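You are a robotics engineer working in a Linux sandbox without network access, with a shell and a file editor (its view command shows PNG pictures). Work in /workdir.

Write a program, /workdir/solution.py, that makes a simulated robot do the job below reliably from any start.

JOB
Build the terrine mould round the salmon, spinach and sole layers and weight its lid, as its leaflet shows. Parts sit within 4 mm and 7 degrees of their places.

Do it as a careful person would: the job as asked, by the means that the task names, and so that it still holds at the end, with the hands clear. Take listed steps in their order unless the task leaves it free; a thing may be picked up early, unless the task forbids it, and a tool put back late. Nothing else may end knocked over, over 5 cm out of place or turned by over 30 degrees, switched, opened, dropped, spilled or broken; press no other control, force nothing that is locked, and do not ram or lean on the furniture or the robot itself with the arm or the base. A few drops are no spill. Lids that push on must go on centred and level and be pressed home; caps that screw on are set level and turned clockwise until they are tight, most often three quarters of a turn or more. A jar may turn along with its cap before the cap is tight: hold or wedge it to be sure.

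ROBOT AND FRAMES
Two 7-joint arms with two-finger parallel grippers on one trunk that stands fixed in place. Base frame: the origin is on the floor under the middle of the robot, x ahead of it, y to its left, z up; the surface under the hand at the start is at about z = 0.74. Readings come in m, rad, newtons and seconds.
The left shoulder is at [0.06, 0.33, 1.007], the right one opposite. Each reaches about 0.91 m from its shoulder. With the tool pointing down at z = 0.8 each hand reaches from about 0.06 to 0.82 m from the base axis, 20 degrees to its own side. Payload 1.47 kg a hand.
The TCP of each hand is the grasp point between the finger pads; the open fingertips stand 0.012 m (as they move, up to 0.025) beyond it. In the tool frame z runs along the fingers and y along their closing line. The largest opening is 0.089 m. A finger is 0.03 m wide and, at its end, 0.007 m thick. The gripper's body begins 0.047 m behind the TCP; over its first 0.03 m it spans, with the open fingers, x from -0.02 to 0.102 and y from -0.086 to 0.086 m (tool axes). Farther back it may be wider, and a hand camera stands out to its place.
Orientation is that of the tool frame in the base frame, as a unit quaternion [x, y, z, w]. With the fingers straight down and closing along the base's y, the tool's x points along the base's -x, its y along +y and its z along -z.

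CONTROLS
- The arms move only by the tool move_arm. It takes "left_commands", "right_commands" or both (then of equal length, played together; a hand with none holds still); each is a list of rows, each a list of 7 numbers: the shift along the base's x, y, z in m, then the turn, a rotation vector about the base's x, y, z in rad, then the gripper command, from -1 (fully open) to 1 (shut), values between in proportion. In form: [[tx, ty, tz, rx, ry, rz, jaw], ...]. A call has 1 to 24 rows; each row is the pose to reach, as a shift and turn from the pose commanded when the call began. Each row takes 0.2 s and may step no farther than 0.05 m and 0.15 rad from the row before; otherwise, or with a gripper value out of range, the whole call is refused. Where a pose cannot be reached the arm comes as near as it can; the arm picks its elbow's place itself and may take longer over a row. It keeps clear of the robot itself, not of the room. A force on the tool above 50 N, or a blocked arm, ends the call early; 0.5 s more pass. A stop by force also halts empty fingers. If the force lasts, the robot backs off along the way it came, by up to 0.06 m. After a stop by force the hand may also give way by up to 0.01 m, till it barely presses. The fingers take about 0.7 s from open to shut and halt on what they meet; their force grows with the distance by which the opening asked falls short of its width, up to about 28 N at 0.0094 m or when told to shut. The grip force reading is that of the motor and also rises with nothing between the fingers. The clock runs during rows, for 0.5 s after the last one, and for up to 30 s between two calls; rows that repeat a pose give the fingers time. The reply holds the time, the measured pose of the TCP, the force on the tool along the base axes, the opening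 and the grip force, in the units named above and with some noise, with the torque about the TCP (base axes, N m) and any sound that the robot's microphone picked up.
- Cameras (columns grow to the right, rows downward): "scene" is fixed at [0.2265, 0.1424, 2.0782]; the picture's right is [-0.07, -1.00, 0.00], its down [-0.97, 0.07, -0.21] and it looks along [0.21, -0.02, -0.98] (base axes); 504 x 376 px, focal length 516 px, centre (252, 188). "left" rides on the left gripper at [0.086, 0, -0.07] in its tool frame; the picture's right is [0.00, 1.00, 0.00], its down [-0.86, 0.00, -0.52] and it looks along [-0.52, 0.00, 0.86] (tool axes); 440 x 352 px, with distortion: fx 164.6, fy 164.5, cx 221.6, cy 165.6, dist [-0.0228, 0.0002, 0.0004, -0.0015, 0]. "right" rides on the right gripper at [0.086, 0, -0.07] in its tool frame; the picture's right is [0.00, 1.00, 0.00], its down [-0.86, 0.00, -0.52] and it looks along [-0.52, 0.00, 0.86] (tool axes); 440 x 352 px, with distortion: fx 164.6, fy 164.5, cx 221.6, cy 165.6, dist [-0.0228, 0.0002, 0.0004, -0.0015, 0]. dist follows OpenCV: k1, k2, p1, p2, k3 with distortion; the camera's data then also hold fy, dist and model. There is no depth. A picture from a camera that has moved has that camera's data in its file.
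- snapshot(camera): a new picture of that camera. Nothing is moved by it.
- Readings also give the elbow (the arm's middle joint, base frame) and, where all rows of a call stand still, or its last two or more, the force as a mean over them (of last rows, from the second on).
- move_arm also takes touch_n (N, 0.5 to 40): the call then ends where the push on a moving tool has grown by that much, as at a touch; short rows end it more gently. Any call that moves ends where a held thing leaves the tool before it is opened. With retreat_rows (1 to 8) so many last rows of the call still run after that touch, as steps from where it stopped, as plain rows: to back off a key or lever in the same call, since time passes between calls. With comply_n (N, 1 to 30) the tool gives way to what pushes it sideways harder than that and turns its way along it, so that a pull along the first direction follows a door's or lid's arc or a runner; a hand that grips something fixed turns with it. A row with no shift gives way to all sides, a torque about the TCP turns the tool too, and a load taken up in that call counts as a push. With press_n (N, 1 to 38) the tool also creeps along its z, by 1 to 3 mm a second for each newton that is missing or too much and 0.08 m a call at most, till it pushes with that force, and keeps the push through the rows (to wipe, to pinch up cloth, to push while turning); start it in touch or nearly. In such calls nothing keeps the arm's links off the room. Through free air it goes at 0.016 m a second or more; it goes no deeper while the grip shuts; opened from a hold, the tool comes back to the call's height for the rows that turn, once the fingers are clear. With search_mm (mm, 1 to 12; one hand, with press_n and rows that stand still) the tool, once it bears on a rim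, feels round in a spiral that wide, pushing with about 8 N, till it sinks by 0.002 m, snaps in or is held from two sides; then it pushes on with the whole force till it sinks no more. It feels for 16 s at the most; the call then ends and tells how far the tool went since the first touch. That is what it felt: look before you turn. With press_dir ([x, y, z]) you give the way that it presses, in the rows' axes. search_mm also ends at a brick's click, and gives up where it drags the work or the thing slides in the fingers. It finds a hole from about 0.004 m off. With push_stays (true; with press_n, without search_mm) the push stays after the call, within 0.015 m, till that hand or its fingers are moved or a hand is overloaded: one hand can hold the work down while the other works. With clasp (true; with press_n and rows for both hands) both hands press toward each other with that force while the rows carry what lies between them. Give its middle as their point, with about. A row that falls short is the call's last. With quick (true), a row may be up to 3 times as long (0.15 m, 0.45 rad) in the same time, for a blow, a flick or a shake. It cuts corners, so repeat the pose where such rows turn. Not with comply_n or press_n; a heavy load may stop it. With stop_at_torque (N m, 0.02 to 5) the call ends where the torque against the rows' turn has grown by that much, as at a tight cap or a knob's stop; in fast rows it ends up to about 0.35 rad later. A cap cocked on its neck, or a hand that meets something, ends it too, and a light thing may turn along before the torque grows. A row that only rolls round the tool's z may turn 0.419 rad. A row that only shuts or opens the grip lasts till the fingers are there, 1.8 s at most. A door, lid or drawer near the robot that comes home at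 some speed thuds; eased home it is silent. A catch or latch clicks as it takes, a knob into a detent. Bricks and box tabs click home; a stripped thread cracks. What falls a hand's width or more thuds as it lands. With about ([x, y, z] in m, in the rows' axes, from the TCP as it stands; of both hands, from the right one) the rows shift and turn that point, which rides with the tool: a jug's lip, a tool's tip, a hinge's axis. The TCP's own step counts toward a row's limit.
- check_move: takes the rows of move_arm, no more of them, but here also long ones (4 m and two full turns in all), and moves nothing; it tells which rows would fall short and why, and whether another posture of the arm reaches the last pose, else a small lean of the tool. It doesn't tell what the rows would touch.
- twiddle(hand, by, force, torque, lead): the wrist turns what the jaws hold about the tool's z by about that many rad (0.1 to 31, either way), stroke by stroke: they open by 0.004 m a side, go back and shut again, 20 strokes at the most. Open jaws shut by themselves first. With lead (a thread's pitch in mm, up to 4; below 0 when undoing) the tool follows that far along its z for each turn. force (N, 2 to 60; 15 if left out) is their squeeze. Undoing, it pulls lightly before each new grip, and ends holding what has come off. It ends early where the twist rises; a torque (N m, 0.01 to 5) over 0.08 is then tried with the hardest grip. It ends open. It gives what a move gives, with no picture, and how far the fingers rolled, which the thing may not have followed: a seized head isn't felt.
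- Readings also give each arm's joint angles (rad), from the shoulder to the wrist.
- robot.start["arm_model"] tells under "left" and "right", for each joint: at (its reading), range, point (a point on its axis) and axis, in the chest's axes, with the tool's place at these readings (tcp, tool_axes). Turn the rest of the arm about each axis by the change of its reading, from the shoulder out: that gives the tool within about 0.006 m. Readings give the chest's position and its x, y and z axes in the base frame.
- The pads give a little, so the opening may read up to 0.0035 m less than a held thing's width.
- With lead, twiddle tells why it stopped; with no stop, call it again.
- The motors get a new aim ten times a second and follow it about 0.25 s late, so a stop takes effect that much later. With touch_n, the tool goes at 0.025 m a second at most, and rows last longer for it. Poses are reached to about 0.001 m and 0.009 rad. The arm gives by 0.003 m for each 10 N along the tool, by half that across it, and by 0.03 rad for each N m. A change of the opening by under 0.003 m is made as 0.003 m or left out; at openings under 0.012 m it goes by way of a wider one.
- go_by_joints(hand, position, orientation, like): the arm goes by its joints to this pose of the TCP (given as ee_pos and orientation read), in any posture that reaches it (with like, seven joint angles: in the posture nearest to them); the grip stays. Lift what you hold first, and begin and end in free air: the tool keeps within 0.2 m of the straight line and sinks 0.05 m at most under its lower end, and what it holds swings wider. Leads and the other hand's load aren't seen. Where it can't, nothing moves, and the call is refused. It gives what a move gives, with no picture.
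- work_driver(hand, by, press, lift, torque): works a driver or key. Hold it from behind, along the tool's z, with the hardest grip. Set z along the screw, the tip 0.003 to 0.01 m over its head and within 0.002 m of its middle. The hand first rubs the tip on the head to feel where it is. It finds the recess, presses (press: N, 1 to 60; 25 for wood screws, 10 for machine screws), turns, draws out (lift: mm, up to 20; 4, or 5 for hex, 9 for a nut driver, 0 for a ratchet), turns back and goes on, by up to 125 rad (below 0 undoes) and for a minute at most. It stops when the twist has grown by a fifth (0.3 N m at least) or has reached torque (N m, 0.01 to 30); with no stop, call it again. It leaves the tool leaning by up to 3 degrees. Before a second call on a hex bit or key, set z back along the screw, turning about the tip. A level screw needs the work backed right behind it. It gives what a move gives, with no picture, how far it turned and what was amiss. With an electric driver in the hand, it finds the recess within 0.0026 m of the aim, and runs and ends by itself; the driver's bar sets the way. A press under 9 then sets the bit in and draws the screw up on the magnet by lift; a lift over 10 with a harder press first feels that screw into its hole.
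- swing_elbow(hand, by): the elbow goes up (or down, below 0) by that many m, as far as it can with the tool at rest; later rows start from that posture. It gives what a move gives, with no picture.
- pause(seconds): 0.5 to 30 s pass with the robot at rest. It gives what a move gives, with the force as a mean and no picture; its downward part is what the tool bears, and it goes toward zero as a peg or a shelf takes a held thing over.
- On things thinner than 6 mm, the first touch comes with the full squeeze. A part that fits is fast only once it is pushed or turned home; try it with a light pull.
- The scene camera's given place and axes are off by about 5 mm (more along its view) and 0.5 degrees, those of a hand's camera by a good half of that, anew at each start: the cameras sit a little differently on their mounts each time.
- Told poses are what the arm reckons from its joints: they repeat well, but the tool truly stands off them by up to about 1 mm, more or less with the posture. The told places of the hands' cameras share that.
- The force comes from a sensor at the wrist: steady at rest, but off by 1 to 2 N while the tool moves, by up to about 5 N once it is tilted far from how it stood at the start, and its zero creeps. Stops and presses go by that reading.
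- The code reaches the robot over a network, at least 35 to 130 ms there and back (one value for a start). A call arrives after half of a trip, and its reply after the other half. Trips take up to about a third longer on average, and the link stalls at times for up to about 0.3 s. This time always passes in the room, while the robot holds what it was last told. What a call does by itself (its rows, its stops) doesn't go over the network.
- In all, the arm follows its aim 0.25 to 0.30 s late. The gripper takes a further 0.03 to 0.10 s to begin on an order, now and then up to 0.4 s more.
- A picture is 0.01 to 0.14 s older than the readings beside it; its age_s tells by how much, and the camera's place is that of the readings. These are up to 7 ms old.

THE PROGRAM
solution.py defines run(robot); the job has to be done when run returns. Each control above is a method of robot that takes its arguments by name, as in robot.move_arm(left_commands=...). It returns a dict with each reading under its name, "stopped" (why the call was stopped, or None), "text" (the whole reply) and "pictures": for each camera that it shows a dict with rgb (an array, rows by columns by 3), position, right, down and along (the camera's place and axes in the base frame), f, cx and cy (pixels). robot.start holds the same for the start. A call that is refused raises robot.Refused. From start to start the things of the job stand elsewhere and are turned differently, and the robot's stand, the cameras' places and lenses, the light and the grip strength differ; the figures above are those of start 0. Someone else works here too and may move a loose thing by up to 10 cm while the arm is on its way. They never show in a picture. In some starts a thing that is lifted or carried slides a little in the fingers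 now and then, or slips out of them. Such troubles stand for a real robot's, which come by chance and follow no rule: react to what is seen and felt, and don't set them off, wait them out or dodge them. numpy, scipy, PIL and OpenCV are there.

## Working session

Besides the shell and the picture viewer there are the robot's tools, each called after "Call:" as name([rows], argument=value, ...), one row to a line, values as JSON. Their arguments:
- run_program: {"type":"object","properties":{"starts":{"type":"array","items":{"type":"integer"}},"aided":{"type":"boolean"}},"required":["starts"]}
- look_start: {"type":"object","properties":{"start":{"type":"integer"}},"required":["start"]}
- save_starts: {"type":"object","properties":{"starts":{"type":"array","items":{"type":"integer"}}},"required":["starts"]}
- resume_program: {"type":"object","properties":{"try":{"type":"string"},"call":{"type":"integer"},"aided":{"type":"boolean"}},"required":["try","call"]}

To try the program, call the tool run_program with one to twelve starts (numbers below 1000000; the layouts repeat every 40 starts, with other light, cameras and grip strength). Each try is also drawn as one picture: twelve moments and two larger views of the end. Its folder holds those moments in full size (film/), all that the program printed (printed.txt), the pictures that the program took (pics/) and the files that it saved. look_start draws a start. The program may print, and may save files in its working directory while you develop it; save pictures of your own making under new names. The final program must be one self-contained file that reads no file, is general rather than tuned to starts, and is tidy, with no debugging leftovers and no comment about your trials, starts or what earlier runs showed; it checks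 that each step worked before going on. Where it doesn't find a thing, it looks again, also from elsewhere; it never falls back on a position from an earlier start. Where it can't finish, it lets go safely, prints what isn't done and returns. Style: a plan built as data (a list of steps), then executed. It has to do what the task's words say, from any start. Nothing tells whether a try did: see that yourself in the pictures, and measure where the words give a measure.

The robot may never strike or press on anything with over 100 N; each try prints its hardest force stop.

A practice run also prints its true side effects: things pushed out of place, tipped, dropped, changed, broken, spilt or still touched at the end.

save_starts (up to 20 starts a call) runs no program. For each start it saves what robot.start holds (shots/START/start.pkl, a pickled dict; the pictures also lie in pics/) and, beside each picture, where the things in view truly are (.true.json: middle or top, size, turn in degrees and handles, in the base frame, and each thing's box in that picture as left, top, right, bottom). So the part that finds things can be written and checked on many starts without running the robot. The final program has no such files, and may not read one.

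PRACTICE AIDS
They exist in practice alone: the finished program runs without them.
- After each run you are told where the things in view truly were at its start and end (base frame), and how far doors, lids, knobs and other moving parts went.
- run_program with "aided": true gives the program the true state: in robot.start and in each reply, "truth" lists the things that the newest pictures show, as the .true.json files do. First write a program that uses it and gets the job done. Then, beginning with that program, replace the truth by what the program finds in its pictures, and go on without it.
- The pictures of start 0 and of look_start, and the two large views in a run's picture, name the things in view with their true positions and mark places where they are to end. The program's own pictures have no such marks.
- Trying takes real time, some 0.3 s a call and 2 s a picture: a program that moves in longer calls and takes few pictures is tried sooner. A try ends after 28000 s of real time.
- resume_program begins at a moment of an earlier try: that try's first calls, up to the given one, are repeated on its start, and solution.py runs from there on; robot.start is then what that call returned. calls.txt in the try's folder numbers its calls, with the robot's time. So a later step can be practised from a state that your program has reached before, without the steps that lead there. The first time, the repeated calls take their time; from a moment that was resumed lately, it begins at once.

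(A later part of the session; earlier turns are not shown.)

```bash
cd /workdir; cat > tab.py <<'E'
import json,pickle,numpy as np
from collections import defaultdict
def things(i):
    out=[]
    for c in ['scene','left','right']:
        for t in json.load(open(f'shots/{i}/pics/000_{c}.true.json'))['things']:
            if not any(o['name']==t['name'] and o['centre']==t['centre'] for o in out): out.append(t)
    return out
if __name__=='__main__':
    names=defaultdict(set)
    for i in range(40):
        T=things(i)
        d=pickle.load(open(f'shots/{i}/start.pkl','rb'))
        s=f'{i:2d} '
        for n in ['mould base','draining rack','fillet tray','press lid','wall clamp','press weight']:
            for t in T:
                if t['name']==n: s+=f"{n.split()[-1][:3]} {t['centre'][0]:.2f},{t['centre'][1]:.2f},{t['yaw']:.0f}"+(f"T{t['tilt']}" if t['tilt'] else '')+'|'
        print(s)
        for t in T: names[t['name']].add((tuple(t['size']),t['foot_top_z'][0]))
    for k,v in names.items(): print(k,v)
    for i in range(40):
        d=pickle.load(open(f'shots/{i}/start.pkl','rb'))
        p=d['pictures']
        print(i,d['left_ee_pos'],d['right_ee_pos'],p['scene']['position'],p['scene']['f'],p['scene']['rgb'].shape,p['left']['f'],p['left']['cx'],p['left']['cy'],p['right']['f'],p['left']['dist'][:2], d['chest position'])
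E
python3 tab.py
```

```text
 0 bas 0.58,0.08,-94|rac 0.58,0.35,-102|tra 0.55,-0.15,-82|lid 0.45,0.06,-83|cla 0.43,0.22,-28|cla 0.49,0.29,179T6|wei 0.69,0.17,-133|wei 0.70,0.10,13|
 1 bas 0.62,-0.12,-101|rac 0.52,0.13,-92|tra 0.62,-0.37,-89|lid 0.46,-0.15,-21|cla 0.45,-0.02,-99|cla 0.37,-0.04,-9|wei 0.70,0.19,85|wei 0.67,0.06,33|
 2 bas 0.69,-0.09,-177|rac 0.59,0.13,-109|tra 0.63,-0.35,-90|lid 0.51,-0.12,-76|cla 0.80,0.16,-155|cla 0.50,0.07,-34T6|wei 0.82,-0.30,-177|wei 0.76,-0.21,66|
 3 bas 0.54,0.09,-90|rac 0.50,0.32,-90|tra 0.48,-0.16,-94|lid 0.40,0.14,-25|cla 0.74,0.33,13|cla 0.47,0.45,-132|wei 0.65,0.00,4|wei 0.68,-0.10,41|
 4 bas 0.66,-0.09,92|rac 0.61,0.17,-96|tra 0.61,-0.32,-89|lid 0.79,0.03,88|cla 0.45,-0.01,-105|cla 0.46,0.14,138|wei 0.80,-0.32,-85|wei 0.54,-0.02,-25|
 5 bas 0.46,-0.12,-127|rac 0.45,0.12,-90|tra 0.42,-0.36,-94|lid 0.31,-0.12,91|cla 0.60,0.10,178|cla 0.30,0.09,38|wei 0.61,-0.07,-117|wei 0.62,-0.16,-25|
 6 bas 0.58,-0.01,-91|rac 0.50,0.21,-90|tra 0.50,-0.27,-87|lid 0.43,-0.08,-10|cla 0.34,0.20,-140|cla 0.42,0.06,-126|wei 0.67,0.24,-98|wei 0.67,-0.25,-16|
 7 bas 0.64,-0.12,-102|rac 0.60,0.12,-90|tra 0.60,-0.36,-90|lid 0.48,-0.15,-179|cla 0.45,0.22,-53|cla 0.47,0.00,-173|wei 0.76,-0.17,-2|wei 0.78,-0.07,-160|
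 8 bas 0.62,-0.02,88|rac 0.62,0.25,-87|tra 0.56,-0.28,-86|lid 0.47,-0.09,-110|cla 0.46,0.14,-132|cla 0.74,0.08,157|wei 0.76,-0.01,80|wei 0.47,0.04,-53|
 9 bas 0.59,0.03,-90|rac 0.52,0.29,-82|tra 0.55,-0.19,-92|lid 0.45,-0.01,36|cla 0.71,0.15,38|cla 0.43,0.12,-148|wei 0.71,0.06,165|wei 0.76,-0.21,-99|
10 bas 0.53,0.02,-75|rac 0.51,0.29,-102|tra 0.45,-0.22,-90|lid 0.38,0.02,90|cla 0.38,0.14,-88|cla 0.35,0.25,-156|wei 0.66,0.25,-171|wei 0.67,-0.07,77|
11 bas 0.57,-0.12,-81|rac 0.55,0.12,-90|tra 0.57,-0.37,-89|lid 0.42,-0.09,105|cla 0.40,0.20,-44|cla 0.41,0.05,114|wei 0.70,-0.10,-141|wei 0.71,0.05,69|
12 bas 0.64,-0.09,92|rac 0.57,0.20,-112|tra 0.63,-0.32,-93|lid 0.51,-0.03,-103|cla 0.46,0.28,-35|cla 0.47,0.12,-51T6|wei 0.76,0.01,17|wei 0.77,-0.11,-162|
13 bas 0.62,-0.04,-91|rac 0.55,0.23,-77|tra 0.56,-0.27,-95|lid 0.50,-0.07,104|cla 0.77,0.25,47|cla 0.47,0.07,68|wei 0.76,0.05,-38|wei 0.76,-0.19,-82|
14 bas 0.63,0.01,169|rac 0.60,0.21,-90|tra 0.63,-0.28,-91|lid 0.46,0.01,83|cla 0.76,0.18,-100|cla 0.44,0.19,115|wei 0.54,-0.13,124|wei 0.73,-0.12,-36|
15 bas 0.62,-0.02,-116|rac 0.60,0.21,-90|tra 0.62,-0.27,-94|lid 0.47,-0.02,-93|cla 0.46,0.32,130|cla 0.74,0.19,-118|wei 0.76,0.05,-64|wei 0.76,0.28,-152|
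16 bas 0.64,-0.09,-91|rac 0.61,0.15,-84|tra 0.57,-0.32,-91|lid 0.47,-0.05,-122|cla 0.56,0.30,132|cla 0.45,0.23,39|wei 0.74,-0.29,-8|wei 0.76,-0.09,77|
17 bas 0.57,0.02,-92|rac 0.50,0.27,-90|tra 0.46,-0.21,-99|lid 0.41,-0.01,48|cla 0.34,0.38,81|cla 0.69,0.32,-131|wei 0.67,-0.04,130|wei 0.67,0.22,-107|
18 bas 0.61,0.03,-95|rac 0.56,0.31,-105|tra 0.52,-0.22,-91|lid 0.45,0.00,-1|cla 0.47,0.14,-45|cla 0.41,0.27,179|wei 0.70,-0.18,-113|wei 0.74,0.14,-171|
19 bas 0.59,0.07,-90|rac 0.63,0.35,-88|tra 0.62,-0.18,-93|lid 0.42,0.11,-81|cla 0.42,0.36,-33|cla 0.49,0.14,-21|wei 0.72,0.10,139|wei 0.69,-0.04,-112|
20 bas 0.66,-0.02,-91|rac 0.64,0.21,-83|tra 0.66,-0.28,-89|lid 0.51,-0.05,-54|cla 0.51,0.26,-92T6|cla 0.54,0.11,-35T6|wei 0.81,0.16,-28|wei 0.79,0.01,84|
21 bas 0.68,0.03,-111|rac 0.65,0.27,-94|tra 0.62,-0.23,-91|lid 0.55,0.04,-87|cla 0.48,0.37,-178|cla 0.50,0.17,30|wei 0.83,0.11,-26|wei 0.84,-0.05,-11|
22 bas 0.59,0.02,-91|rac 0.55,0.27,-90|tra 0.56,-0.23,-89|lid 0.48,0.00,-84|cla 0.41,0.14,-65|cla 0.65,0.41,-172|wei 0.75,0.08,-162|wei 0.75,-0.11,83|
23 bas 0.53,0.08,93|rac 0.50,0.32,-90|tra 0.49,-0.14,-89|lid 0.40,0.07,-106|cla 0.34,0.19,-103|cla 0.33,0.06,-165|wei 0.64,0.35,-162|wei 0.65,0.14,-88|
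24 bas 0.64,0.03,-93|rac 0.59,0.27,-91|lid 0.49,0.06,-124|cla 0.45,0.36,148|cla 0.43,0.23,164|wei 0.78,0.00,170|wei 0.78,0.13,74|
25 bas 0.64,-0.02,-97|rac 0.59,0.25,-101|tra 0.58,-0.24,-89|lid 0.49,-0.01,-91|cla 0.44,0.14,-155|cla 0.51,0.14,149T6|wei 0.75,0.08,-66|wei 0.76,0.00,-30|
26 bas 0.69,0.03,-90|rac 0.63,0.25,-90|tra 0.67,-0.21,-79|lid 0.55,-0.01,-131|cla 0.48,0.13,-28|cla 0.53,0.40,-55|wei 0.79,0.19,11|wei 0.80,0.12,-175|
27 bas 0.56,0.07,-90|rac 0.50,0.32,-90|tra 0.52,-0.18,-91|lid 0.45,0.11,-86|cla 0.37,0.09,25|cla 0.68,0.27,44|wei 0.34,0.21,-49|wei 0.69,-0.04,49|
28 bas 0.52,0.02,-91|rac 0.47,0.25,-89|tra 0.47,-0.21,-81|lid 0.38,0.01,-122|cla 0.63,0.28,-78|cla 0.34,0.23,173|wei 0.69,0.06,73|wei 0.67,-0.02,-36|
29 bas 0.49,-0.09,93|rac 0.54,0.20,-116|tra 0.49,-0.31,-90|lid 0.35,0.10,101|cla 0.36,0.28,20|cla 0.61,0.04,-79|wei 0.66,-0.31,174|wei 0.60,-0.08,174|
30 bas 0.66,-0.02,-86|rac 0.59,0.26,-84|tra 0.57,-0.28,-92|lid 0.47,-0.05,-65|cla 0.47,0.29,-152T100|cla 0.75,0.14,-53|wei 0.76,-0.10,0|wei 0.55,0.07,-150|
31 bas 0.59,-0.03,-87|rac 0.54,0.23,-93|tra 0.60,-0.27,-97|lid 0.42,0.03,-68|cla 0.69,0.17,-31|cla 0.38,0.17,-130|wei 0.71,0.07,24|wei 0.73,-0.07,-125|
32 bas 0.54,-0.09,-87|rac 0.51,0.17,-84|tra 0.48,-0.32,-92|lid 0.42,-0.08,72|cla 0.34,0.15,132|cla 0.65,-0.10,158|wei 0.67,-0.22,70|wei 0.76,0.10,13|
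33 bas 0.66,-0.14,-40|lid 0.47,-0.14,62|cla 0.73,0.17,-7|cla 0.45,-0.02,-37|wei 0.75,0.07,-146|wei 0.74,0.00,-109|
34 bas 0.53,0.00,-88|rac 0.56,0.27,-100|tra 0.52,-0.23,-87|lid 0.40,-0.01,-141|cla 0.41,0.32,-32|cla 0.42,0.13,-175|wei 0.68,0.06,-124|wei 0.66,-0.01,-173|
35 bas 0.50,-0.14,-88|rac 0.47,0.10,-87|lid 0.37,-0.19,-76|cla 0.41,0.24,106|cla 0.35,0.05,130T6|wei 0.70,-0.18,170|wei 0.59,-0.04,-84|
36 bas 0.61,-0.02,-92|rac 0.62,0.24,-92|lid 0.48,-0.04,91|cla 0.47,0.10,-29|cla 0.46,0.24,-164|wei 0.81,0.15,13|wei 0.71,-0.11,-114|
37 bas 0.65,0.04,-88|rac 0.60,0.27,-90|tra 0.57,-0.21,-81|lid 0.53,0.03,110|cla 0.44,0.15,168|cla 0.74,0.17,163|wei 0.77,-0.10,-95|wei 0.77,0.02,-29|
38 bas 0.52,-0.14,-84|rac 0.43,0.10,-89|tra 0.42,-0.37,-89|lid 0.40,-0.18,78|cla 0.60,0.13,43|cla 0.28,0.14,133|wei 0.62,0.05,131|wei 0.69,-0.36,-31|
39 bas 0.65,-0.14,-94|rac 0.65,0.13,-83|tra 0.62,-0.35,-91|lid 0.48,-0.16,-3|cla 0.46,0.18,68|cla 0.52,0.01,-4|wei 0.76,-0.05,-130|wei 0.51,-0.07,-162|
mould base {((0.21, 0.1, 0.018), 0.74)}
long wall {((0.182, 0.012, 0.074), 0.748)}
end wall {((0.052, 0.004, 0.074), 0.748)}
wall clamp {((0.012, 0.078, 0.034), 0.74)}
salmon layer {((0.136, 0.048, 0.017), 0.744)}
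spinach layer {((0.136, 0.048, 0.017), 0.744)}
sole layer {((0.136, 0.048, 0.017), 0.744)}
press lid {((0.133, 0.05, 0.038), 0.74)}
press weight {((0.038, 0.038, 0.03), 0.74)}
draining rack {((0.2, 0.19, 0.02), 0.74)}
fillet tray {((0.18, 0.25, 0.009), 0.74)}
wire rack {((0.174, 0.106, 0.03), 0.74)}
drip plate {((0.153, 0.106, 0.034), 0.74)}
strainer basket {((0.082, 0.082, 0.082), 0.74)}
fish terrine leaflet {((0.42, 0.193, 0.265), 0.74)}
sardine {((0.136, 0.028, 0.016), 0.744)}
sardine tray {((0.16, 0.125, 0.009), 0.74)}
press ram {((0.073, 0.073, 0.098), 0.74)}
0 [0.4683, 0.2735, 0.9845] [0.4466, -0.121, 1.0235] [0.2265 0.1424 2.0782] 516.5 (376, 504, 3) 164.6 221.6 165.6 164.6 [-0.0228  0.0002] [-0.0002, -0.0002, 1.0071]
1 [0.3881, 0.0499, 1.0876] [0.4245, -0.2479, 1.0075] [ 0.3014 -0.2492  1.8085] 471.5 (376, 504, 3) 164.6 221.6 165.6 164.6 [-0.0228  0.0002] [-0.0002, 0.0001, 1.0068]
2 [0.4368, 0.1515, 1.0668] [0.3965, -0.2396, 1.0403] [ 0.3751 -0.3027  1.7354] 322.1 (376, 504, 3) 164.6 221.6 165.6 164.6 [-0.0228  0.0002] [0.0001, 0.0, 1.0069]
3 [0.4792, 0.3992, 1.0664] [0.4497, -0.1094, 1.0234] [0.2638 0.2518 1.7636] 418.1 (376, 504, 3) 164.6 221.6 165.6 164.6 [-0.0228  0.0002] [0.0, -0.0001, 1.0071]
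4 [0.3841, 0.0763, 1.0597] [0.4198, -0.1952, 1.0435] [ 0.4416 -0.1649  1.7871] 457.4 (376, 504, 3) 164.6 221.6 165.6 164.6 [-0.0228  0.0002] [-0.0001, -0.0001, 1.007]
5 [0.3888, 0.0449, 1.048] [0.4019, -0.2276, 1.0798] [-0.0143  0.0825  2.0381] 516.5 (376, 504, 3) 164.6 221.6 165.6 164.6 [-0.0228  0.0002] [-0.0, 0.0, 1.0069]
6 [0.4298, 0.1717, 0.999] [0.4064, -0.2219, 1.0794] [ 0.1528 -0.0354  1.7362] 391.7 (376, 504, 3) 164.6 221.6 165.6 164.6 [-0.0228  0.0002] [-0.0002, -0.0001, 1.0068]
7 [0.5607, 0.195, 0.9834] [0.4601, -0.2357, 0.9843] [ 0.4152 -0.2297  1.7881] 356.8 (376, 504, 3) 164.6 221.6 165.6 164.6 [-0.0228  0.0002] [0.0002, 0.0001, 1.007]
8 [0.4143, 0.2066, 1.0437] [0.371, -0.1263, 1.073] [ 0.3749 -0.1046  1.7894] 332.2 (376, 504, 3) 164.6 221.6 165.6 164.6 [-0.0228  0.0002] [0.0001, 0.0, 1.007]
9 [0.421, 0.1937, 1.0664] [0.5851, -0.2946, 0.9971] [ 0.3595 -0.0299  1.7927] 408.6 (376, 504, 3) 164.6 221.6 165.6 164.6 [-0.0228  0.0002] [0.0, -0.0001, 1.0072]
10 [0.4162, 0.2, 1.0625] [0.595, -0.2636, 0.9826] [ 0.1655 -0.0897  1.7288] 328.8 (376, 504, 3) 164.6 221.6 165.6 164.6 [-0.0228  0.0002] [-0.0001, -0.0001, 1.007]
11 [0.3832, 0.0798, 1.0674] [0.3955, -0.2403, 1.0674] [ 0.313  -0.218   1.8035] 374.0 (376, 504, 3) 164.6 221.6 165.6 164.6 [-0.0228  0.0002] [-0.0001, 0.0, 1.007]
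12 [0.441, 0.1405, 0.99] [0.3953, -0.2405, 1.0598] [ 0.3035 -0.2876  1.7629] 415.0 (376, 504, 3) 164.6 221.6 165.6 164.6 [-0.0228  0.0002] [-0.0, 0.0001, 1.0071]
13 [0.4369, 0.1512, 1.0616] [0.4298, -0.172, 1.0356] [ 0.4057 -0.3077  1.7118] 339.5 (376, 504, 3) 164.6 221.6 165.6 164.6 [-0.0228  0.0002] [-0.0001, 0.0001, 1.007]
14 [0.427, 0.1791, 1.0035] [0.4208, -0.193, 1.0521] [ 0.3906 -0.1861  1.777 ] 419.6 (376, 504, 3) 164.6 221.6 165.6 164.6 [-0.0228  0.0002] [-0.0, 0.0, 1.0071]
15 [0.476, 0.2425, 1.0012] [0.4491, -0.1116, 1.0104] [ 0.1881 -0.2974  2.1152] 516.5 (376, 504, 3) 164.6 221.6 165.6 164.6 [-0.0228  0.0002] [-0.0002, -0.0, 1.0072]
16 [0.4405, 0.1421, 1.0013] [0.4174, -0.1998, 1.0703] [0.4    0.2789 1.7471] 380.1 (376, 504, 3) 164.6 221.6 165.6 164.6 [-0.0228  0.0002] [-0.0001, -0.0, 1.007]
17 [0.3569, 0.2948, 1.0884] [0.3858, -0.0689, 1.0662] [0.0612 0.0804 1.7836] 416.0 (376, 504, 3) 164.6 221.6 165.6 164.6 [-0.0228  0.0002] [0.0001, 0.0001, 1.0069]
18 [0.4839, 0.2267, 0.9942] [0.4414, -0.1396, 1.0098] [0.3597 0.7844 1.3603] 417.5 (376, 504, 3) 164.6 221.6 165.6 164.6 [-0.0228  0.0002] [-0.0, 0.0, 1.0071]
19 [0.3839, 0.2582, 1.0564] [0.4531, -0.0929, 1.0466] [0.3328 0.2519 1.8013] 340.9 (376, 504, 3) 164.6 221.6 165.6 164.6 [-0.0228  0.0002] [0.0, 0.0001, 1.007]
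20 [0.4165, 0.2027, 1.0154] [0.4129, -0.2092, 1.0208] [ 0.3927 -0.2741  1.7196] 435.5 (376, 504, 3) 164.6 221.6 165.6 164.6 [-0.0228  0.0002] [-0.0001, 0.0001, 1.0071]
21 [0.412, 0.2109, 1.0826] [0.4367, -0.1531, 1.0558] [0.3294 0.4149 2.1105] 516.5 (376, 504, 3) 164.6 221.6 165.6 164.6 [-0.0228  0.0002] [-0.0, 0.0001, 1.0069]
22 [0.4285, 0.1748, 1.0475] [0.439, -0.1469, 1.0042] [ 0.2527 -0.323   2.0702] 516.5 (376, 504, 3) 164.6 221.6 165.6 164.6 [-0.0228  0.0002] [-0.0001, -0.0001, 1.0069]
23 [0.392, 0.245, 1.0764] [0.4796, -0.1159, 1.0344] [ 0.2181 -0.0388  1.7385] 363.6 (376, 504, 3) 164.6 221.6 165.6 164.6 [-0.0228  0.0002] [-0.0, -0.0, 1.0066]
24 [0.4446, 0.3282, 1.0043] [0.3851, -0.0759, 1.0585] [ 0.4473 -0.2575  1.7381] 474.2 (376, 504, 3) 164.6 221.6 165.6 164.6 [-0.0228  0.0002] [-0.0, -0.0002, 1.0072]
25 [0.438, 0.1477, 1.0534] [0.4321, -0.1655, 1.0579] [ 0.3853 -0.1148  1.7643] 356.5 (376, 504, 3) 164.6 221.6 165.6 164.6 [-0.0228  0.0002] [0.0001, -0.0001, 1.0068]
26 [0.4028, 0.2293, 1.0774] [0.4494, -0.1112, 0.9922] [ 0.5588 -0.2771  1.7216] 353.1 (376, 504, 3) 164.6 221.6 165.6 164.6 [-0.0228  0.0002] [0.0002, -0.0, 1.007]
27 [0.4208, 0.2636, 1.024] [0.4377, -0.1506, 1.0068] [0.1949 0.0382 1.746 ] 397.2 (376, 504, 3) 164.6 221.6 165.6 164.6 [-0.0228  0.0002] [0.0001, 0.0001, 1.007]
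28 [0.4618, 0.2689, 0.9953] [0.4334, -0.1606, 1.012] [0.2953 0.1772 1.7555] 349.2 (376, 504, 3) 164.6 221.6 165.6 164.6 [-0.0228  0.0002] [0.0, -0.0, 1.0071]
29 [0.377, 0.1046, 1.081] [0.5545, -0.2678, 0.9936] [ 0.3196 -0.0906  1.7993] 424.4 (376, 504, 3) 164.6 221.6 165.6 164.6 [-0.0228  0.0002] [0.0001, 0.0, 1.007]
30 [0.4642, 0.2638, 0.9997] [0.4277, -0.1766, 1.075] [0.3747 0.1174 1.7857] 298.1 (376, 504, 3) 164.6 221.6 165.6 164.6 [-0.0228  0.0002] [0.0001, -0.0002, 1.0071]
31 [0.4504, 0.2354, 1.0662] [0.4338, -0.1619, 1.0587] [ 0.3614 -0.2217  1.7877] 426.9 (376, 504, 3) 164.6 221.6 165.6 164.6 [-0.0228  0.0002] [-0.0, 0.0, 1.0071]
32 [0.3817, 0.0885, 1.0781] [0.3979, -0.236, 1.0396] [ 0.1369 -0.3578  2.0694] 516.5 (376, 504, 3) 164.6 221.6 165.6 164.6 [-0.0228  0.0002] [0.0002, -0.0001, 1.007]
33 [0.4803, 0.63, 0.9999] [0.4251, -0.2747, 1.0116] [0.1868 0.0815 1.9339] 503.5 (376, 504, 3) 164.6 221.6 165.6 164.6 [-0.0228  0.0002] [-0.0, -0.0, 1.0069]
34 [0.4208, 0.2683, 1.0433] [0.425, -0.1836, 1.0667] [ 0.1089 -0.0264  2.1225] 516.5 (376, 504, 3) 164.6 221.6 165.6 164.6 [-0.0228  0.0002] [-0.0, -0.0001, 1.0069]
35 [0.4518, 0.0989, 0.9869] [0.4138, -0.2072, 1.0746] [-0.0703 -0.0586  2.0588] 516.5 (376, 504, 3) 164.6 221.6 165.6 164.6 [-0.0228  0.0002] [-0.0, 0.0, 1.0071]
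36 [0.4117, 0.2119, 1.0873] [0.3467, -0.6096, 1.0028] [ 0.3457 -0.1227  1.8849] 458.6 (376, 504, 3) 164.6 221.6 165.6 164.6 [-0.0228  0.0002] [0.0, 0.0001, 1.0071]
37 [0.3576, 0.16, 1.0871] [0.4329, -0.1635, 1.0215] [0.3637 0.2362 1.7399] 447.9 (376, 504, 3) 164.6 221.6 165.6 164.6 [-0.0228  0.0002] [-0.0003, -0.0001, 1.007]
38 [0.4615, 0.0353, 0.9921] [0.4085, -0.2855, 1.0815] [ 0.1179 -0.4247  2.1138] 516.5 (376, 504, 3) 164.6 221.6 165.6 164.6 [-0.0228  0.0002] [-0.0, -0.0001, 1.0071]
39 [0.4563, 0.0755, 1.049] [0.3833, -0.2589, 1.0824] [ 0.4186 -0.1481  1.7876] 416.9 (376, 504, 3) 164.6 221.6 165.6 164.6 [-0.0228  0.0002] [0.0001, 0.0, 1.0071]
```

```bash
cd /workdir; grep -h -o '{"name": "fish terrine leaflet"[^}]*}' shots/*/pics/*.true.json | head -8; python3 - <<'E'
from tab import things
for i in (0,3,20,30,33):
    print(i)
    for t in things(i): print('  ',{k:v for k,v in t.items() if k!='box'})
E
python3 -c "
import cv2
im=cv2.imread('shots/3/pics/000_scene.png'); cv2.imwrite('v/a.png',cv2.resize(im[0:190,50:270],None,fx=6,fy=6,interpolation=cv2.INTER_CUBIC))
im=cv2.imread('shots/18/pics/000_scene.png'); cv2.imwrite('v/b.png',cv2.resize(im,None,fx=3,fy=3,interpolation=cv2.INTER_CUBIC))
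"
```

```text
{"name": "fish terrine leaflet", "centre": [0.856, -0.041, 0.873], "size": [0.42, 0.193, 0.265], "yaw": -83.0, "tilt": 0, "foot_top_z": [0.74, 1.005], "box": [131, 212, 243, 278]}
{"name": "fish terrine leaflet", "centre": [0.856, -0.041, 0.873], "size": [0.42, 0.193, 0.265], "yaw": -83.0, "tilt": 0, "foot_top_z": [0.74, 1.005], "box": [225, 187, 464, 348]}
{"name": "fish terrine leaflet", "centre": [0.856, -0.041, 0.873], "size": [0.42, 0.193, 0.265], "yaw": -83.0, "tilt": 0, "foot_top_z": [0.74, 1.005], "box": [308, 0, 504, 180]}
{"name": "fish terrine leaflet", "centre": [0.766, -0.091, 0.873], "size": [0.42, 0.193, 0.265], "yaw": -88.0, "tilt": 0, "foot_top_z": [0.74, 1.005], "box": [64, 195, 264, 290]}
{"name": "fish terrine leaflet", "centre": [0.766, -0.091, 0.873], "size": [0.42, 0.193, 0.265], "yaw": -88.0, "tilt": 0, "foot_top_z": [0.74, 1.005], "box": [217, 189, 380, 285]}
{"name": "fish terrine leaflet", "centre": [0.766, -0.091, 0.873], "size": [0.42, 0.193, 0.265], "yaw": -88.0, "tilt": 0, "foot_top_z": [0.74, 1.005], "box": [291, 27, 461, 214]}
0
   {'name': 'mould base', 'centre': [0.581, 0.084, 0.749], 'size': [0.21, 0.1, 0.018], 'yaw': -94.0, 'tilt': 0, 'foot_top_z': [0.74, 0.758]}
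   {'name': 'long wall', 'centre': [0.608, 0.348, 0.785], 'size': [0.182, 0.012, 0.074], 'yaw': -102.0, 'tilt': 0, 'foot_top_z': [0.748, 0.822]}
   {'name': 'end wall', 'centre': [0.57, 0.402, 0.785], 'size': [0.052, 0.004, 0.074], 'yaw': -102.0, 'tilt': 0, 'foot_top_z': [0.748, 0.822]}
   {'name': 'wall clamp', 'centre': [0.429, 0.221, 0.757], 'size': [0.012, 0.078, 0.034], 'yaw': -28.0, 'tilt': 0, 'foot_top_z': [0.74, 0.774]}
   {'name': 'long wall', 'centre': [0.655, 0.339, 0.785], 'size': [0.182, 0.012, 0.074], 'yaw': -102.0, 'tilt': 0, 'foot_top_z': [0.748, 0.822]}
   {'name': 'end wall', 'centre': [0.552, 0.314, 0.785], 'size': [0.052, 0.004, 0.074], 'yaw': -102.0, 'tilt': 0, 'foot_top_z': [0.748, 0.822]}
   {'name': 'wall clamp', 'centre': [0.493, 0.288, 0.761], 'size': [0.012, 0.078, 0.034], 'yaw': 179.0, 'tilt': 6, 'foot_top_z': [0.74, 0.783]}
   {'name': 'salmon layer', 'centre': [0.553, -0.154, 0.752], 'size': [0.136, 0.048, 0.017], 'yaw': -82.0, 'tilt': 0, 'foot_top_z': [0.744, 0.761]}
   {'name': 'spinach layer', 'centre': [0.63, -0.143, 0.752], 'size': [0.136, 0.048, 0.017], 'yaw': -82.0, 'tilt': 0, 'foot_top_z': [0.744, 0.761]}
   {'name': 'sole layer', 'centre': [0.476, -0.166, 0.752], 'size': [0.136, 0.048, 0.017], 'yaw': -82.0, 'tilt': 0, 'foot_top_z': [0.744, 0.761]}
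   {'name': 'press lid', 'centre': [0.445, 0.064, 0.759], 'size': [0.133, 0.05, 0.038], 'yaw': -83.0, 'tilt': 0, 'foot_top_z': [0.74, 0.778]}
   {'name': 'press weight', 'centre': [0.689, 0.167, 0.755], 'size': [0.038, 0.038, 0.03], 'yaw': -133.0, 'tilt': 0, 'foot_top_z': [0.74, 0.77]}
   {'name': 'press weight', 'centre': [0.702, 0.099, 0.755], 'size': [0.038, 0.038, 0.03], 'yaw': 13.0, 'tilt': 0, 'foot_top_z': [0.74, 0.77]}
   {'name': 'draining rack', 'centre': [0.585, 0.353, 0.75], 'size': [0.2, 0.19, 0.02], 'yaw': -102.0, 'tilt': 0, 'foot_top_z': [0.74, 0.76]}
   {'name': 'fillet tray', 'centre': [0.553, -0.154, 0.744], 'size': [0.18, 0.25, 0.009], 'yaw': -82.0, 'tilt': 0, 'foot_top_z': [0.74, 0.749]}
   {'name': 'wire rack', 'centre': [0.456, 0.59, 0.755], 'size': [0.174, 0.106, 0.03], 'yaw': -90.0, 'tilt': 0, 'foot_top_z': [0.74, 0.77]}
3
   {'name': 'mould base', 'centre': [0.538, 0.089, 0.749], 'size': [0.21, 0.1, 0.018], 'yaw': -90.0, 'tilt': 0, 'foot_top_z': [0.74, 0.758]}
   {'name': 'long wall', 'centre': [0.52, 0.315, 0.785], 'size': [0.182, 0.012, 0.074], 'yaw': -90.0, 'tilt': 0, 'foot_top_z': [0.748, 0.822]}
   {'name': 'end wall', 'centre': [0.472, 0.36, 0.785], 'size': [0.052, 0.004, 0.074], 'yaw': -90.0, 'tilt': 0, 'foot_top_z': [0.748, 0.822]}
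   {'name': 'wall clamp', 'centre': [0.737, 0.327, 0.757], 'size': [0.012, 0.078, 0.034], 'yaw': 13.0, 'tilt': 0, 'foot_top_z': [0.74, 0.774]}
   {'name': 'long wall', 'centre': [0.568, 0.315, 0.785], 'size': [0.182, 0.012, 0.074], 'yaw': -90.0, 'tilt': 0, 'foot_top_z': [0.748, 0.822]}
   {'name': 'end wall', 'centre': [0.472, 0.27, 0.785], 'size': [0.052, 0.004, 0.074], 'yaw': -90.0, 'tilt': 0, 'foot_top_z': [0.748, 0.822]}
   {'name': 'wall clamp', 'centre': [0.469, 0.452, 0.757], 'size': [0.012, 0.078, 0.034], 'yaw': -132.0, 'tilt': 0, 'foot_top_z': [0.74, 0.774]}
   {'name': 'salmon layer', 'centre': [0.481, -0.156, 0.752], 'size': [0.136, 0.048, 0.017], 'yaw': -94.0, 'tilt': 0, 'foot_top_z': [0.744, 0.761]}
   {'name': 'spinach layer', 'centre': [0.559, -0.161, 0.752], 'size': [0.136, 0.048, 0.017], 'yaw': -94.0, 'tilt': 0, 'foot_top_z': [0.744, 0.761]}
   {'name': 'sole layer', 'centre': [0.403, -0.151, 0.752], 'size': [0.136, 0.048, 0.017], 'yaw': -94.0, 'tilt': 0, 'foot_top_z': [0.744, 0.761]}
   {'name': 'press lid', 'centre': [0.397, 0.14, 0.759], 'size': [0.133, 0.05, 0.038], 'yaw': -25.0, 'tilt': 0, 'foot_top_z': [0.74, 0.778]}
   {'name': 'press weight', 'centre': [0.65, 0.004, 0.755], 'size': [0.038, 0.038, 0.03], 'yaw': 4.0, 'tilt': 0, 'foot_top_z': [0.74, 0.77]}
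   {'name': 'press weight', 'centre': [0.676, -0.105, 0.755], 'size': [0.038, 0.038, 0.03], 'yaw': 41.0, 'tilt': 0, 'foot_top_z': [0.74, 0.77]}
   {'name': 'fillet tray', 'centre': [0.481, -0.156, 0.744], 'size': [0.18, 0.25, 0.009], 'yaw': -94.0, 'tilt': 0, 'foot_top_z': [0.74, 0.749]}
   {'name': 'draining rack', 'centre': [0.496, 0.315, 0.75], 'size': [0.2, 0.19, 0.02], 'yaw': -90.0, 'tilt': 0, 'foot_top_z': [0.74, 0.76]}
   {'name': 'drip plate', 'centre': [0.566, 0.595, 0.757], 'size': [0.153, 0.106, 0.034], 'yaw': -90.0, 'tilt': 0, 'foot_top_z': [0.74, 0.774]}
20
   {'name': 'mould base', 'centre': [0.656, -0.023, 0.749], 'size': [0.21, 0.1, 0.018], 'yaw': -91.0, 'tilt': 0, 'foot_top_z': [0.74, 0.758]}
   {'name': 'long wall', 'centre': [0.663, 0.218, 0.785], 'size': [0.182, 0.012, 0.074], 'yaw': -83.0, 'tilt': 0, 'foot_top_z': [0.748, 0.822]}
   {'name': 'end wall', 'centre': [0.61, 0.257, 0.785], 'size': [0.052, 0.004, 0.074], 'yaw': -83.0, 'tilt': 0, 'foot_top_z': [0.748, 0.822]}
   {'name': 'wall clamp', 'centre': [0.51, 0.259, 0.761], 'size': [0.012, 0.078, 0.034], 'yaw': -92.0, 'tilt': 6, 'foot_top_z': [0.74, 0.783]}
   {'name': 'long wall', 'centre': [0.71, 0.223, 0.785], 'size': [0.182, 0.012, 0.074], 'yaw': -83.0, 'tilt': 0, 'foot_top_z': [0.748, 0.822]}
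   {'name': 'end wall', 'centre': [0.62, 0.168, 0.785], 'size': [0.052, 0.004, 0.074], 'yaw': -83.0, 'tilt': 0, 'foot_top_z': [0.748, 0.822]}
   {'name': 'wall clamp', 'centre': [0.538, 0.114, 0.761], 'size': [0.012, 0.078, 0.034], 'yaw': -35.0, 'tilt': 6, 'foot_top_z': [0.74, 0.783]}
   {'name': 'salmon layer', 'centre': [0.656, -0.279, 0.752], 'size': [0.136, 0.048, 0.017], 'yaw': -89.0, 'tilt': 0, 'foot_top_z': [0.744, 0.761]}
   {'name': 'spinach layer', 'centre': [0.734, -0.277, 0.752], 'size': [0.136, 0.048, 0.017], 'yaw': -89.0, 'tilt': 0, 'foot_top_z': [0.744, 0.761]}
   {'name': 'sole layer', 'centre': [0.578, -0.28, 0.752], 'size': [0.136, 0.048, 0.017], 'yaw': -89.0, 'tilt': 0, 'foot_top_z': [0.744, 0.761]}
   {'name': 'press lid', 'centre': [0.508, -0.051, 0.759], 'size': [0.133, 0.05, 0.038], 'yaw': -54.0, 'tilt': 0, 'foot_top_z': [0.74, 0.778]}
   {'name': 'press weight', 'centre': [0.807, 0.157, 0.755], 'size': [0.038, 0.038, 0.03], 'yaw': -28.0, 'tilt': 0, 'foot_top_z': [0.74, 0.77]}
   {'name': 'press weight', 'centre': [0.792, 0.008, 0.755], 'size': [0.038, 0.038, 0.03], 'yaw': 84.0, 'tilt': 0, 'foot_top_z': [0.74, 0.77]}
   {'name': 'draining rack', 'centre': [0.639, 0.215, 0.75], 'size': [0.2, 0.19, 0.02], 'yaw': -83.0, 'tilt': 0, 'foot_top_z': [0.74, 0.76]}
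   {'name': 'fillet tray', 'centre': [0.656, -0.279, 0.744], 'size': [0.18, 0.25, 0.009], 'yaw': -89.0, 'tilt': 0, 'foot_top_z': [0.74, 0.749]}
   {'name': 'wire rack', 'centre': [0.556, 0.49, 0.755], 'size': [0.174, 0.106, 0.03], 'yaw': -90.0, 'tilt': 0, 'foot_top_z': [0.74, 0.77]}
30
   {'name': 'mould base', 'centre': [0.655, -0.019, 0.749], 'size': [0.21, 0.1, 0.018], 'yaw': -86.0, 'tilt': 0, 'foot_top_z': [0.74, 0.758]}
   {'name': 'long wall', 'centre': [0.61, 0.261, 0.785], 'size': [0.182, 0.012, 0.074], 'yaw': -84.0, 'tilt': 0, 'foot_top_z': [0.748, 0.822]}
   {'name': 'end wall', 'centre': [0.558, 0.301, 0.785], 'size': [0.052, 0.004, 0.074], 'yaw': -84.0, 'tilt': 0, 'foot_top_z': [0.748, 0.822]}
   {'name': 'wall clamp', 'centre': [0.466, 0.29, 0.749], 'size': [0.012, 0.078, 0.034], 'yaw': -152.0, 'tilt': 100, 'foot_top_z': [0.74, 0.758]}
   {'name': 'long wall', 'centre': [0.658, 0.266, 0.785], 'size': [0.182, 0.012, 0.074], 'yaw': -84.0, 'tilt': 0, 'foot_top_z': [0.748, 0.822]}
   {'name': 'end wall', 'centre': [0.567, 0.211, 0.785], 'size': [0.052, 0.004, 0.074], 'yaw': -84.0, 'tilt': 0, 'foot_top_z': [0.748, 0.822]}
   {'name': 'wall clamp', 'centre': [0.746, 0.14, 0.757], 'size': [0.012, 0.078, 0.034], 'yaw': -53.0, 'tilt': 0, 'foot_top_z': [0.74, 0.774]}
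   {'name': 'salmon layer', 'centre': [0.566, -0.278, 0.752], 'size': [0.136, 0.048, 0.017], 'yaw': -92.0, 'tilt': 0, 'foot_top_z': [0.744, 0.761]}
   {'name': 'spinach layer', 'centre': [0.644, -0.281, 0.752], 'size': [0.136, 0.048, 0.017], 'yaw': -92.0, 'tilt': 0, 'foot_top_z': [0.744, 0.761]}
   {'name': 'sole layer', 'centre': [0.488, -0.275, 0.752], 'size': [0.136, 0.048, 0.017], 'yaw': -92.0, 'tilt': 0, 'foot_top_z': [0.744, 0.761]}
   {'name': 'press lid', 'centre': [0.473, -0.05, 0.759], 'size': [0.133, 0.05, 0.038], 'yaw': -65.0, 'tilt': 0, 'foot_top_z': [0.74, 0.778]}
   {'name': 'press weight', 'centre': [0.755, -0.102, 0.755], 'size': [0.038, 0.038, 0.03], 'yaw': 0.0, 'tilt': 0, 'foot_top_z': [0.74, 0.77]}
   {'name': 'press weight', 'centre': [0.551, 0.069, 0.755], 'size': [0.038, 0.038, 0.03], 'yaw': -150.0, 'tilt': 0, 'foot_top_z': [0.74, 0.77]}
   {'name': 'draining rack', 'centre': [0.586, 0.259, 0.75], 'size': [0.2, 0.19, 0.02], 'yaw': -84.0, 'tilt': 0, 'foot_top_z': [0.74, 0.76]}
   {'name': 'wire rack', 'centre': [0.506, 0.49, 0.755], 'size': [0.174, 0.106, 0.03], 'yaw': -90.0, 'tilt': 0, 'foot_top_z': [0.74, 0.77]}
   {'name': 'fillet tray', 'centre': [0.566, -0.278, 0.744], 'size': [0.18, 0.25, 0.009], 'yaw': -92.0, 'tilt': 0, 'foot_top_z': [0.74, 0.749]}
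33
   {'name': 'mould base', 'centre': [0.657, -0.145, 0.749], 'size': [0.21, 0.1, 0.018], 'yaw': -40.0, 'tilt': 0, 'foot_top_z': [0.74, 0.758]}
   {'name': 'long wall', 'centre': [0.62, 0.115, 0.785], 'size': [0.182, 0.012, 0.074], 'yaw': -90.0, 'tilt': 0, 'foot_top_z': [0.748, 0.822]}
   {'name': 'end wall', 'centre': [0.572, 0.16, 0.785], 'size': [0.052, 0.004, 0.074], 'yaw': -90.0, 'tilt': 0, 'foot_top_z': [0.748, 0.822]}
   {'name': 'wall clamp', 'centre': [0.727, 0.169, 0.757], 'size': [0.012, 0.078, 0.034], 'yaw': -7.0, 'tilt': 0, 'foot_top_z': [0.74, 0.774]}
   {'name': 'long wall', 'centre': [0.668, 0.115, 0.785], 'size': [0.182, 0.012, 0.074], 'yaw': -90.0, 'tilt': 0, 'foot_top_z': [0.748, 0.822]}
   {'name': 'end wall', 'centre': [0.572, 0.07, 0.785], 'size': [0.052, 0.004, 0.074], 'yaw': -90.0, 'tilt': 0, 'foot_top_z': [0.748, 0.822]}
   {'name': 'wall clamp', 'centre': [0.45, -0.017, 0.757], 'size': [0.012, 0.078, 0.034], 'yaw': -37.0, 'tilt': 0, 'foot_top_z': [0.74, 0.774]}
   {'name': 'salmon layer', 'centre': [0.675, -0.365, 0.752], 'size': [0.136, 0.048, 0.017], 'yaw': -90.0, 'tilt': 0, 'foot_top_z': [0.744, 0.761]}
   {'name': 'spinach layer', 'centre': [0.753, -0.364, 0.752], 'size': [0.136, 0.048, 0.017], 'yaw': -90.0, 'tilt': 0, 'foot_top_z': [0.744, 0.761]}
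   {'name': 'sole layer', 'centre': [0.597, -0.365, 0.752], 'size': [0.136, 0.048, 0.017], 'yaw': -90.0, 'tilt': 0, 'foot_top_z': [0.744, 0.761]}
   {'name': 'press lid', 'centre': [0.472, -0.138, 0.759], 'size': [0.133, 0.05, 0.038], 'yaw': 62.0, 'tilt': 0, 'foot_top_z': [0.74, 0.778]}
   {'name': 'press weight', 'centre': [0.754, 0.07, 0.755], 'size': [0.038, 0.038, 0.03], 'yaw': -146.0, 'tilt': 0, 'foot_top_z': [0.74, 0.77]}
   {'name': 'press weight', 'centre': [0.743, 0.004, 0.755], 'size': [0.038, 0.038, 0.03], 'yaw': -109.0, 'tilt': 0, 'foot_top_z': [0.74, 0.77]}
   {'name': 'sardine', 'centre': [0.483, 0.673, 0.752], 'size': [0.136, 0.028, 0.016], 'yaw': -90.0, 'tilt': 0, 'foot_top_z': [0.744, 0.76]}
   {'name': 'sardine', 'centre': [0.539, 0.673, 0.752], 'size': [0.136, 0.028, 0.016], 'yaw': -90.0, 'tilt': 0, 'foot_top_z': [0.744, 0.76]}
   {'name': 'sardine tray', 'centre': [0.511, 0.673, 0.744], 'size': [0.16, 0.125, 0.009], 'yaw': -90.0, 'tilt': 0, 'foot_top_z': [0.74, 0.749]}
```

View /workdir/v/b.png

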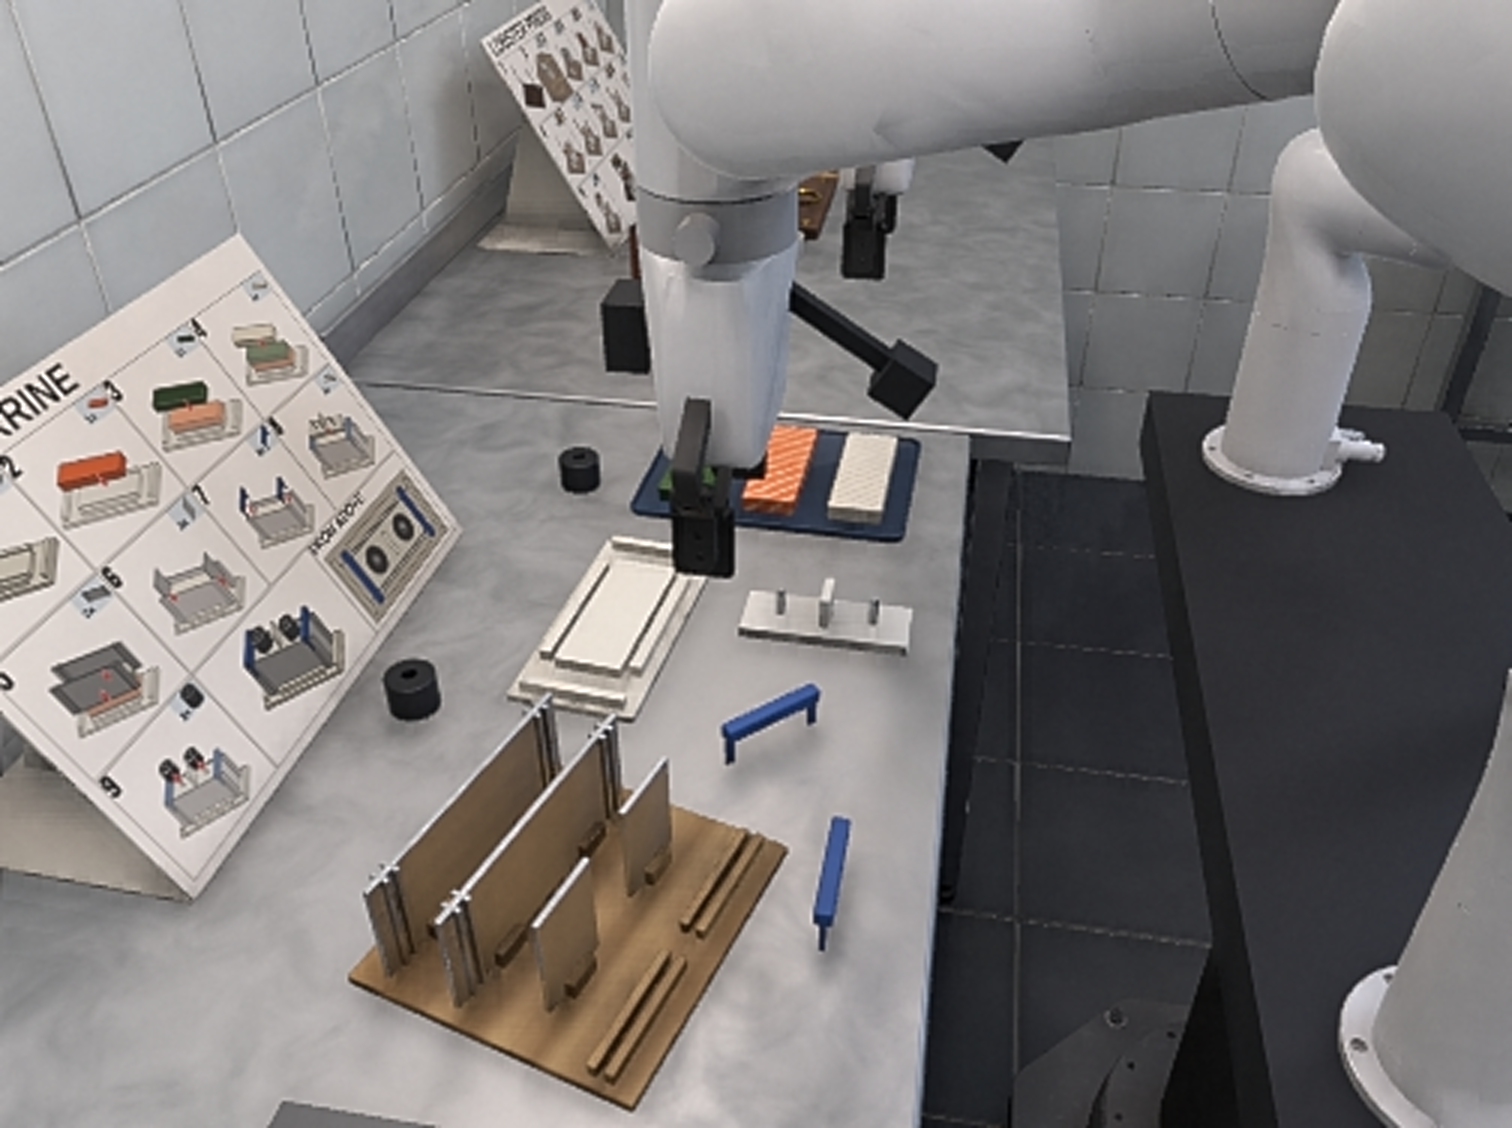

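```bash
cd /workdir; cat > explore_lib.py <<'E'
import numpy as np, pickle
from scipy.spatial.transform import Rotation as Rot
DOWN=np.diag([-1.,1.,-1.])
def Rz(a): return Rot.from_rotvec([0,0,a]).as_matrix()
def Ry(a): return Rot.from_rotvec([0,a,0]).as_matrix()
def Rx(a): return Rot.from_rotvec([a,0,0]).as_matrix()
class Arm:
    def __init__(s,robot,name):
        s.r=robot; s.n=name; s.last=robot.start; s.jaw=-1.
        s.p=np.array(robot.start[name+'_ee_pos']); s.R=Rot.from_quat(robot.start[name+'_orientation']).as_matrix()
    def meas(s):
        return np.array(s.last[s.n+'_ee_pos']),Rot.from_quat(s.last[s.n+'_orientation']).as_matrix()
    def go(s,p,R=None,jaw=None,step=0.04,hold=1,**kw):
        if R is None: R=s.R
        if jaw is not None: s.jaw=jaw
        d=np.array(p)-s.p; w=Rot.from_matrix(R@s.R.T).as_rotvec()
        n=max(1,int(np.ceil(max(np.linalg.norm(d)/step,np.linalg.norm(w)/0.14))))
        if n+hold>24:
            s.go(s.p+d/2,Rot.from_rotvec(w/2).as_matrix()@s.R,step=step,hold=0,**kw); return s.go(p,R,step=step,hold=hold,**kw)
        rows=[[*(d*k/n),*(w*k/n),s.jaw] for k in range(1,n+1)]
        rows+=[rows[-1]]*hold
        s.last=s.r.move_arm(**{s.n+'_commands':[[float(x) for x in r] for r in rows]},**kw)
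        s.p=np.array(p,float); s.R=R
        mp,mR=s.meas()
        print(s.n,'go',np.round(p,4),'err',np.round((mp-s.p)*1e3,1),np.round(Rot.from_matrix(mR@R.T).as_rotvec(),4),s.last['stopped'],'t',s.last['clock'],list(s.last['pictures'].keys()))
        return s.last
E
cat explore_lib.py > solution.py; cat >> solution.py <<'E'
def run(robot):
    L=Arm(robot,'left'); R=Arm(robot,'right')
    shots=[]
    def snap(a,tag):
        r=robot.snapshot(camera=a.n); shots.append((tag,a.n,r)); 
        if len(shots)==1: print(r['text'])
    def look(a,target,dist,yaw,pitch,tag):
        Rm=Rz(np.radians(yaw))@Ry(np.radians(pitch))@DOWN
        along=Rm@np.array([-0.518,0,0.8554])
        cam=np.array(target)-along*dist
        p=cam-Rm@np.array([0.086,0,-0.07])
        a.go(p,Rm); snap(a,tag)
    print(L.go([0.35,0.45,1.0],DOWN)['text'])
    R.go([0.35,-0.35,1.0],DOWN)
    robot.snapshot(camera='scene')
    look(R,[0.581,0.084,0.75],0.2,0,0,'base')
    look(R,[0.581,0.084,0.75],0.15,0,31,'base top')
    look(R,[0.581,0.15,0.75],0.13,0,31,'base top l')
    look(R,[0.581,0.084,0.75],0.2,60,0,'base side')
    look(R,[0.445,0.064,0.75],0.17,0,15,'lid')
    look(R,[0.553,-0.154,0.75],0.2,0,15,'tray')
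    R.go([0.35,-0.35,1.0],DOWN)
    look(L,[0.60,0.35,0.80],0.2,0,0,'rack')
    look(L,[0.61,0.35,0.82],0.13,-12,31,'rack top')
    look(L,[0.615,0.27,0.82],0.10,-12,31,'rack top')
    look(L,[0.43,0.22,0.76],0.17,-28,10,'clamp')
    look(L,[0.69,0.13,0.76],0.17,-28,10,'weights')
    L.go([0.6,0.15,1.05],DOWN)
    look(L,[0.87,0.15,0.86],0.22,-5,-15,'leaf')
    look(L,[0.86,0.0,0.86],0.22,-5,-15,'leaf')
    pickle.dump(shots,open('shots.pkl','wb'))
E
```

```text
(no output)
```

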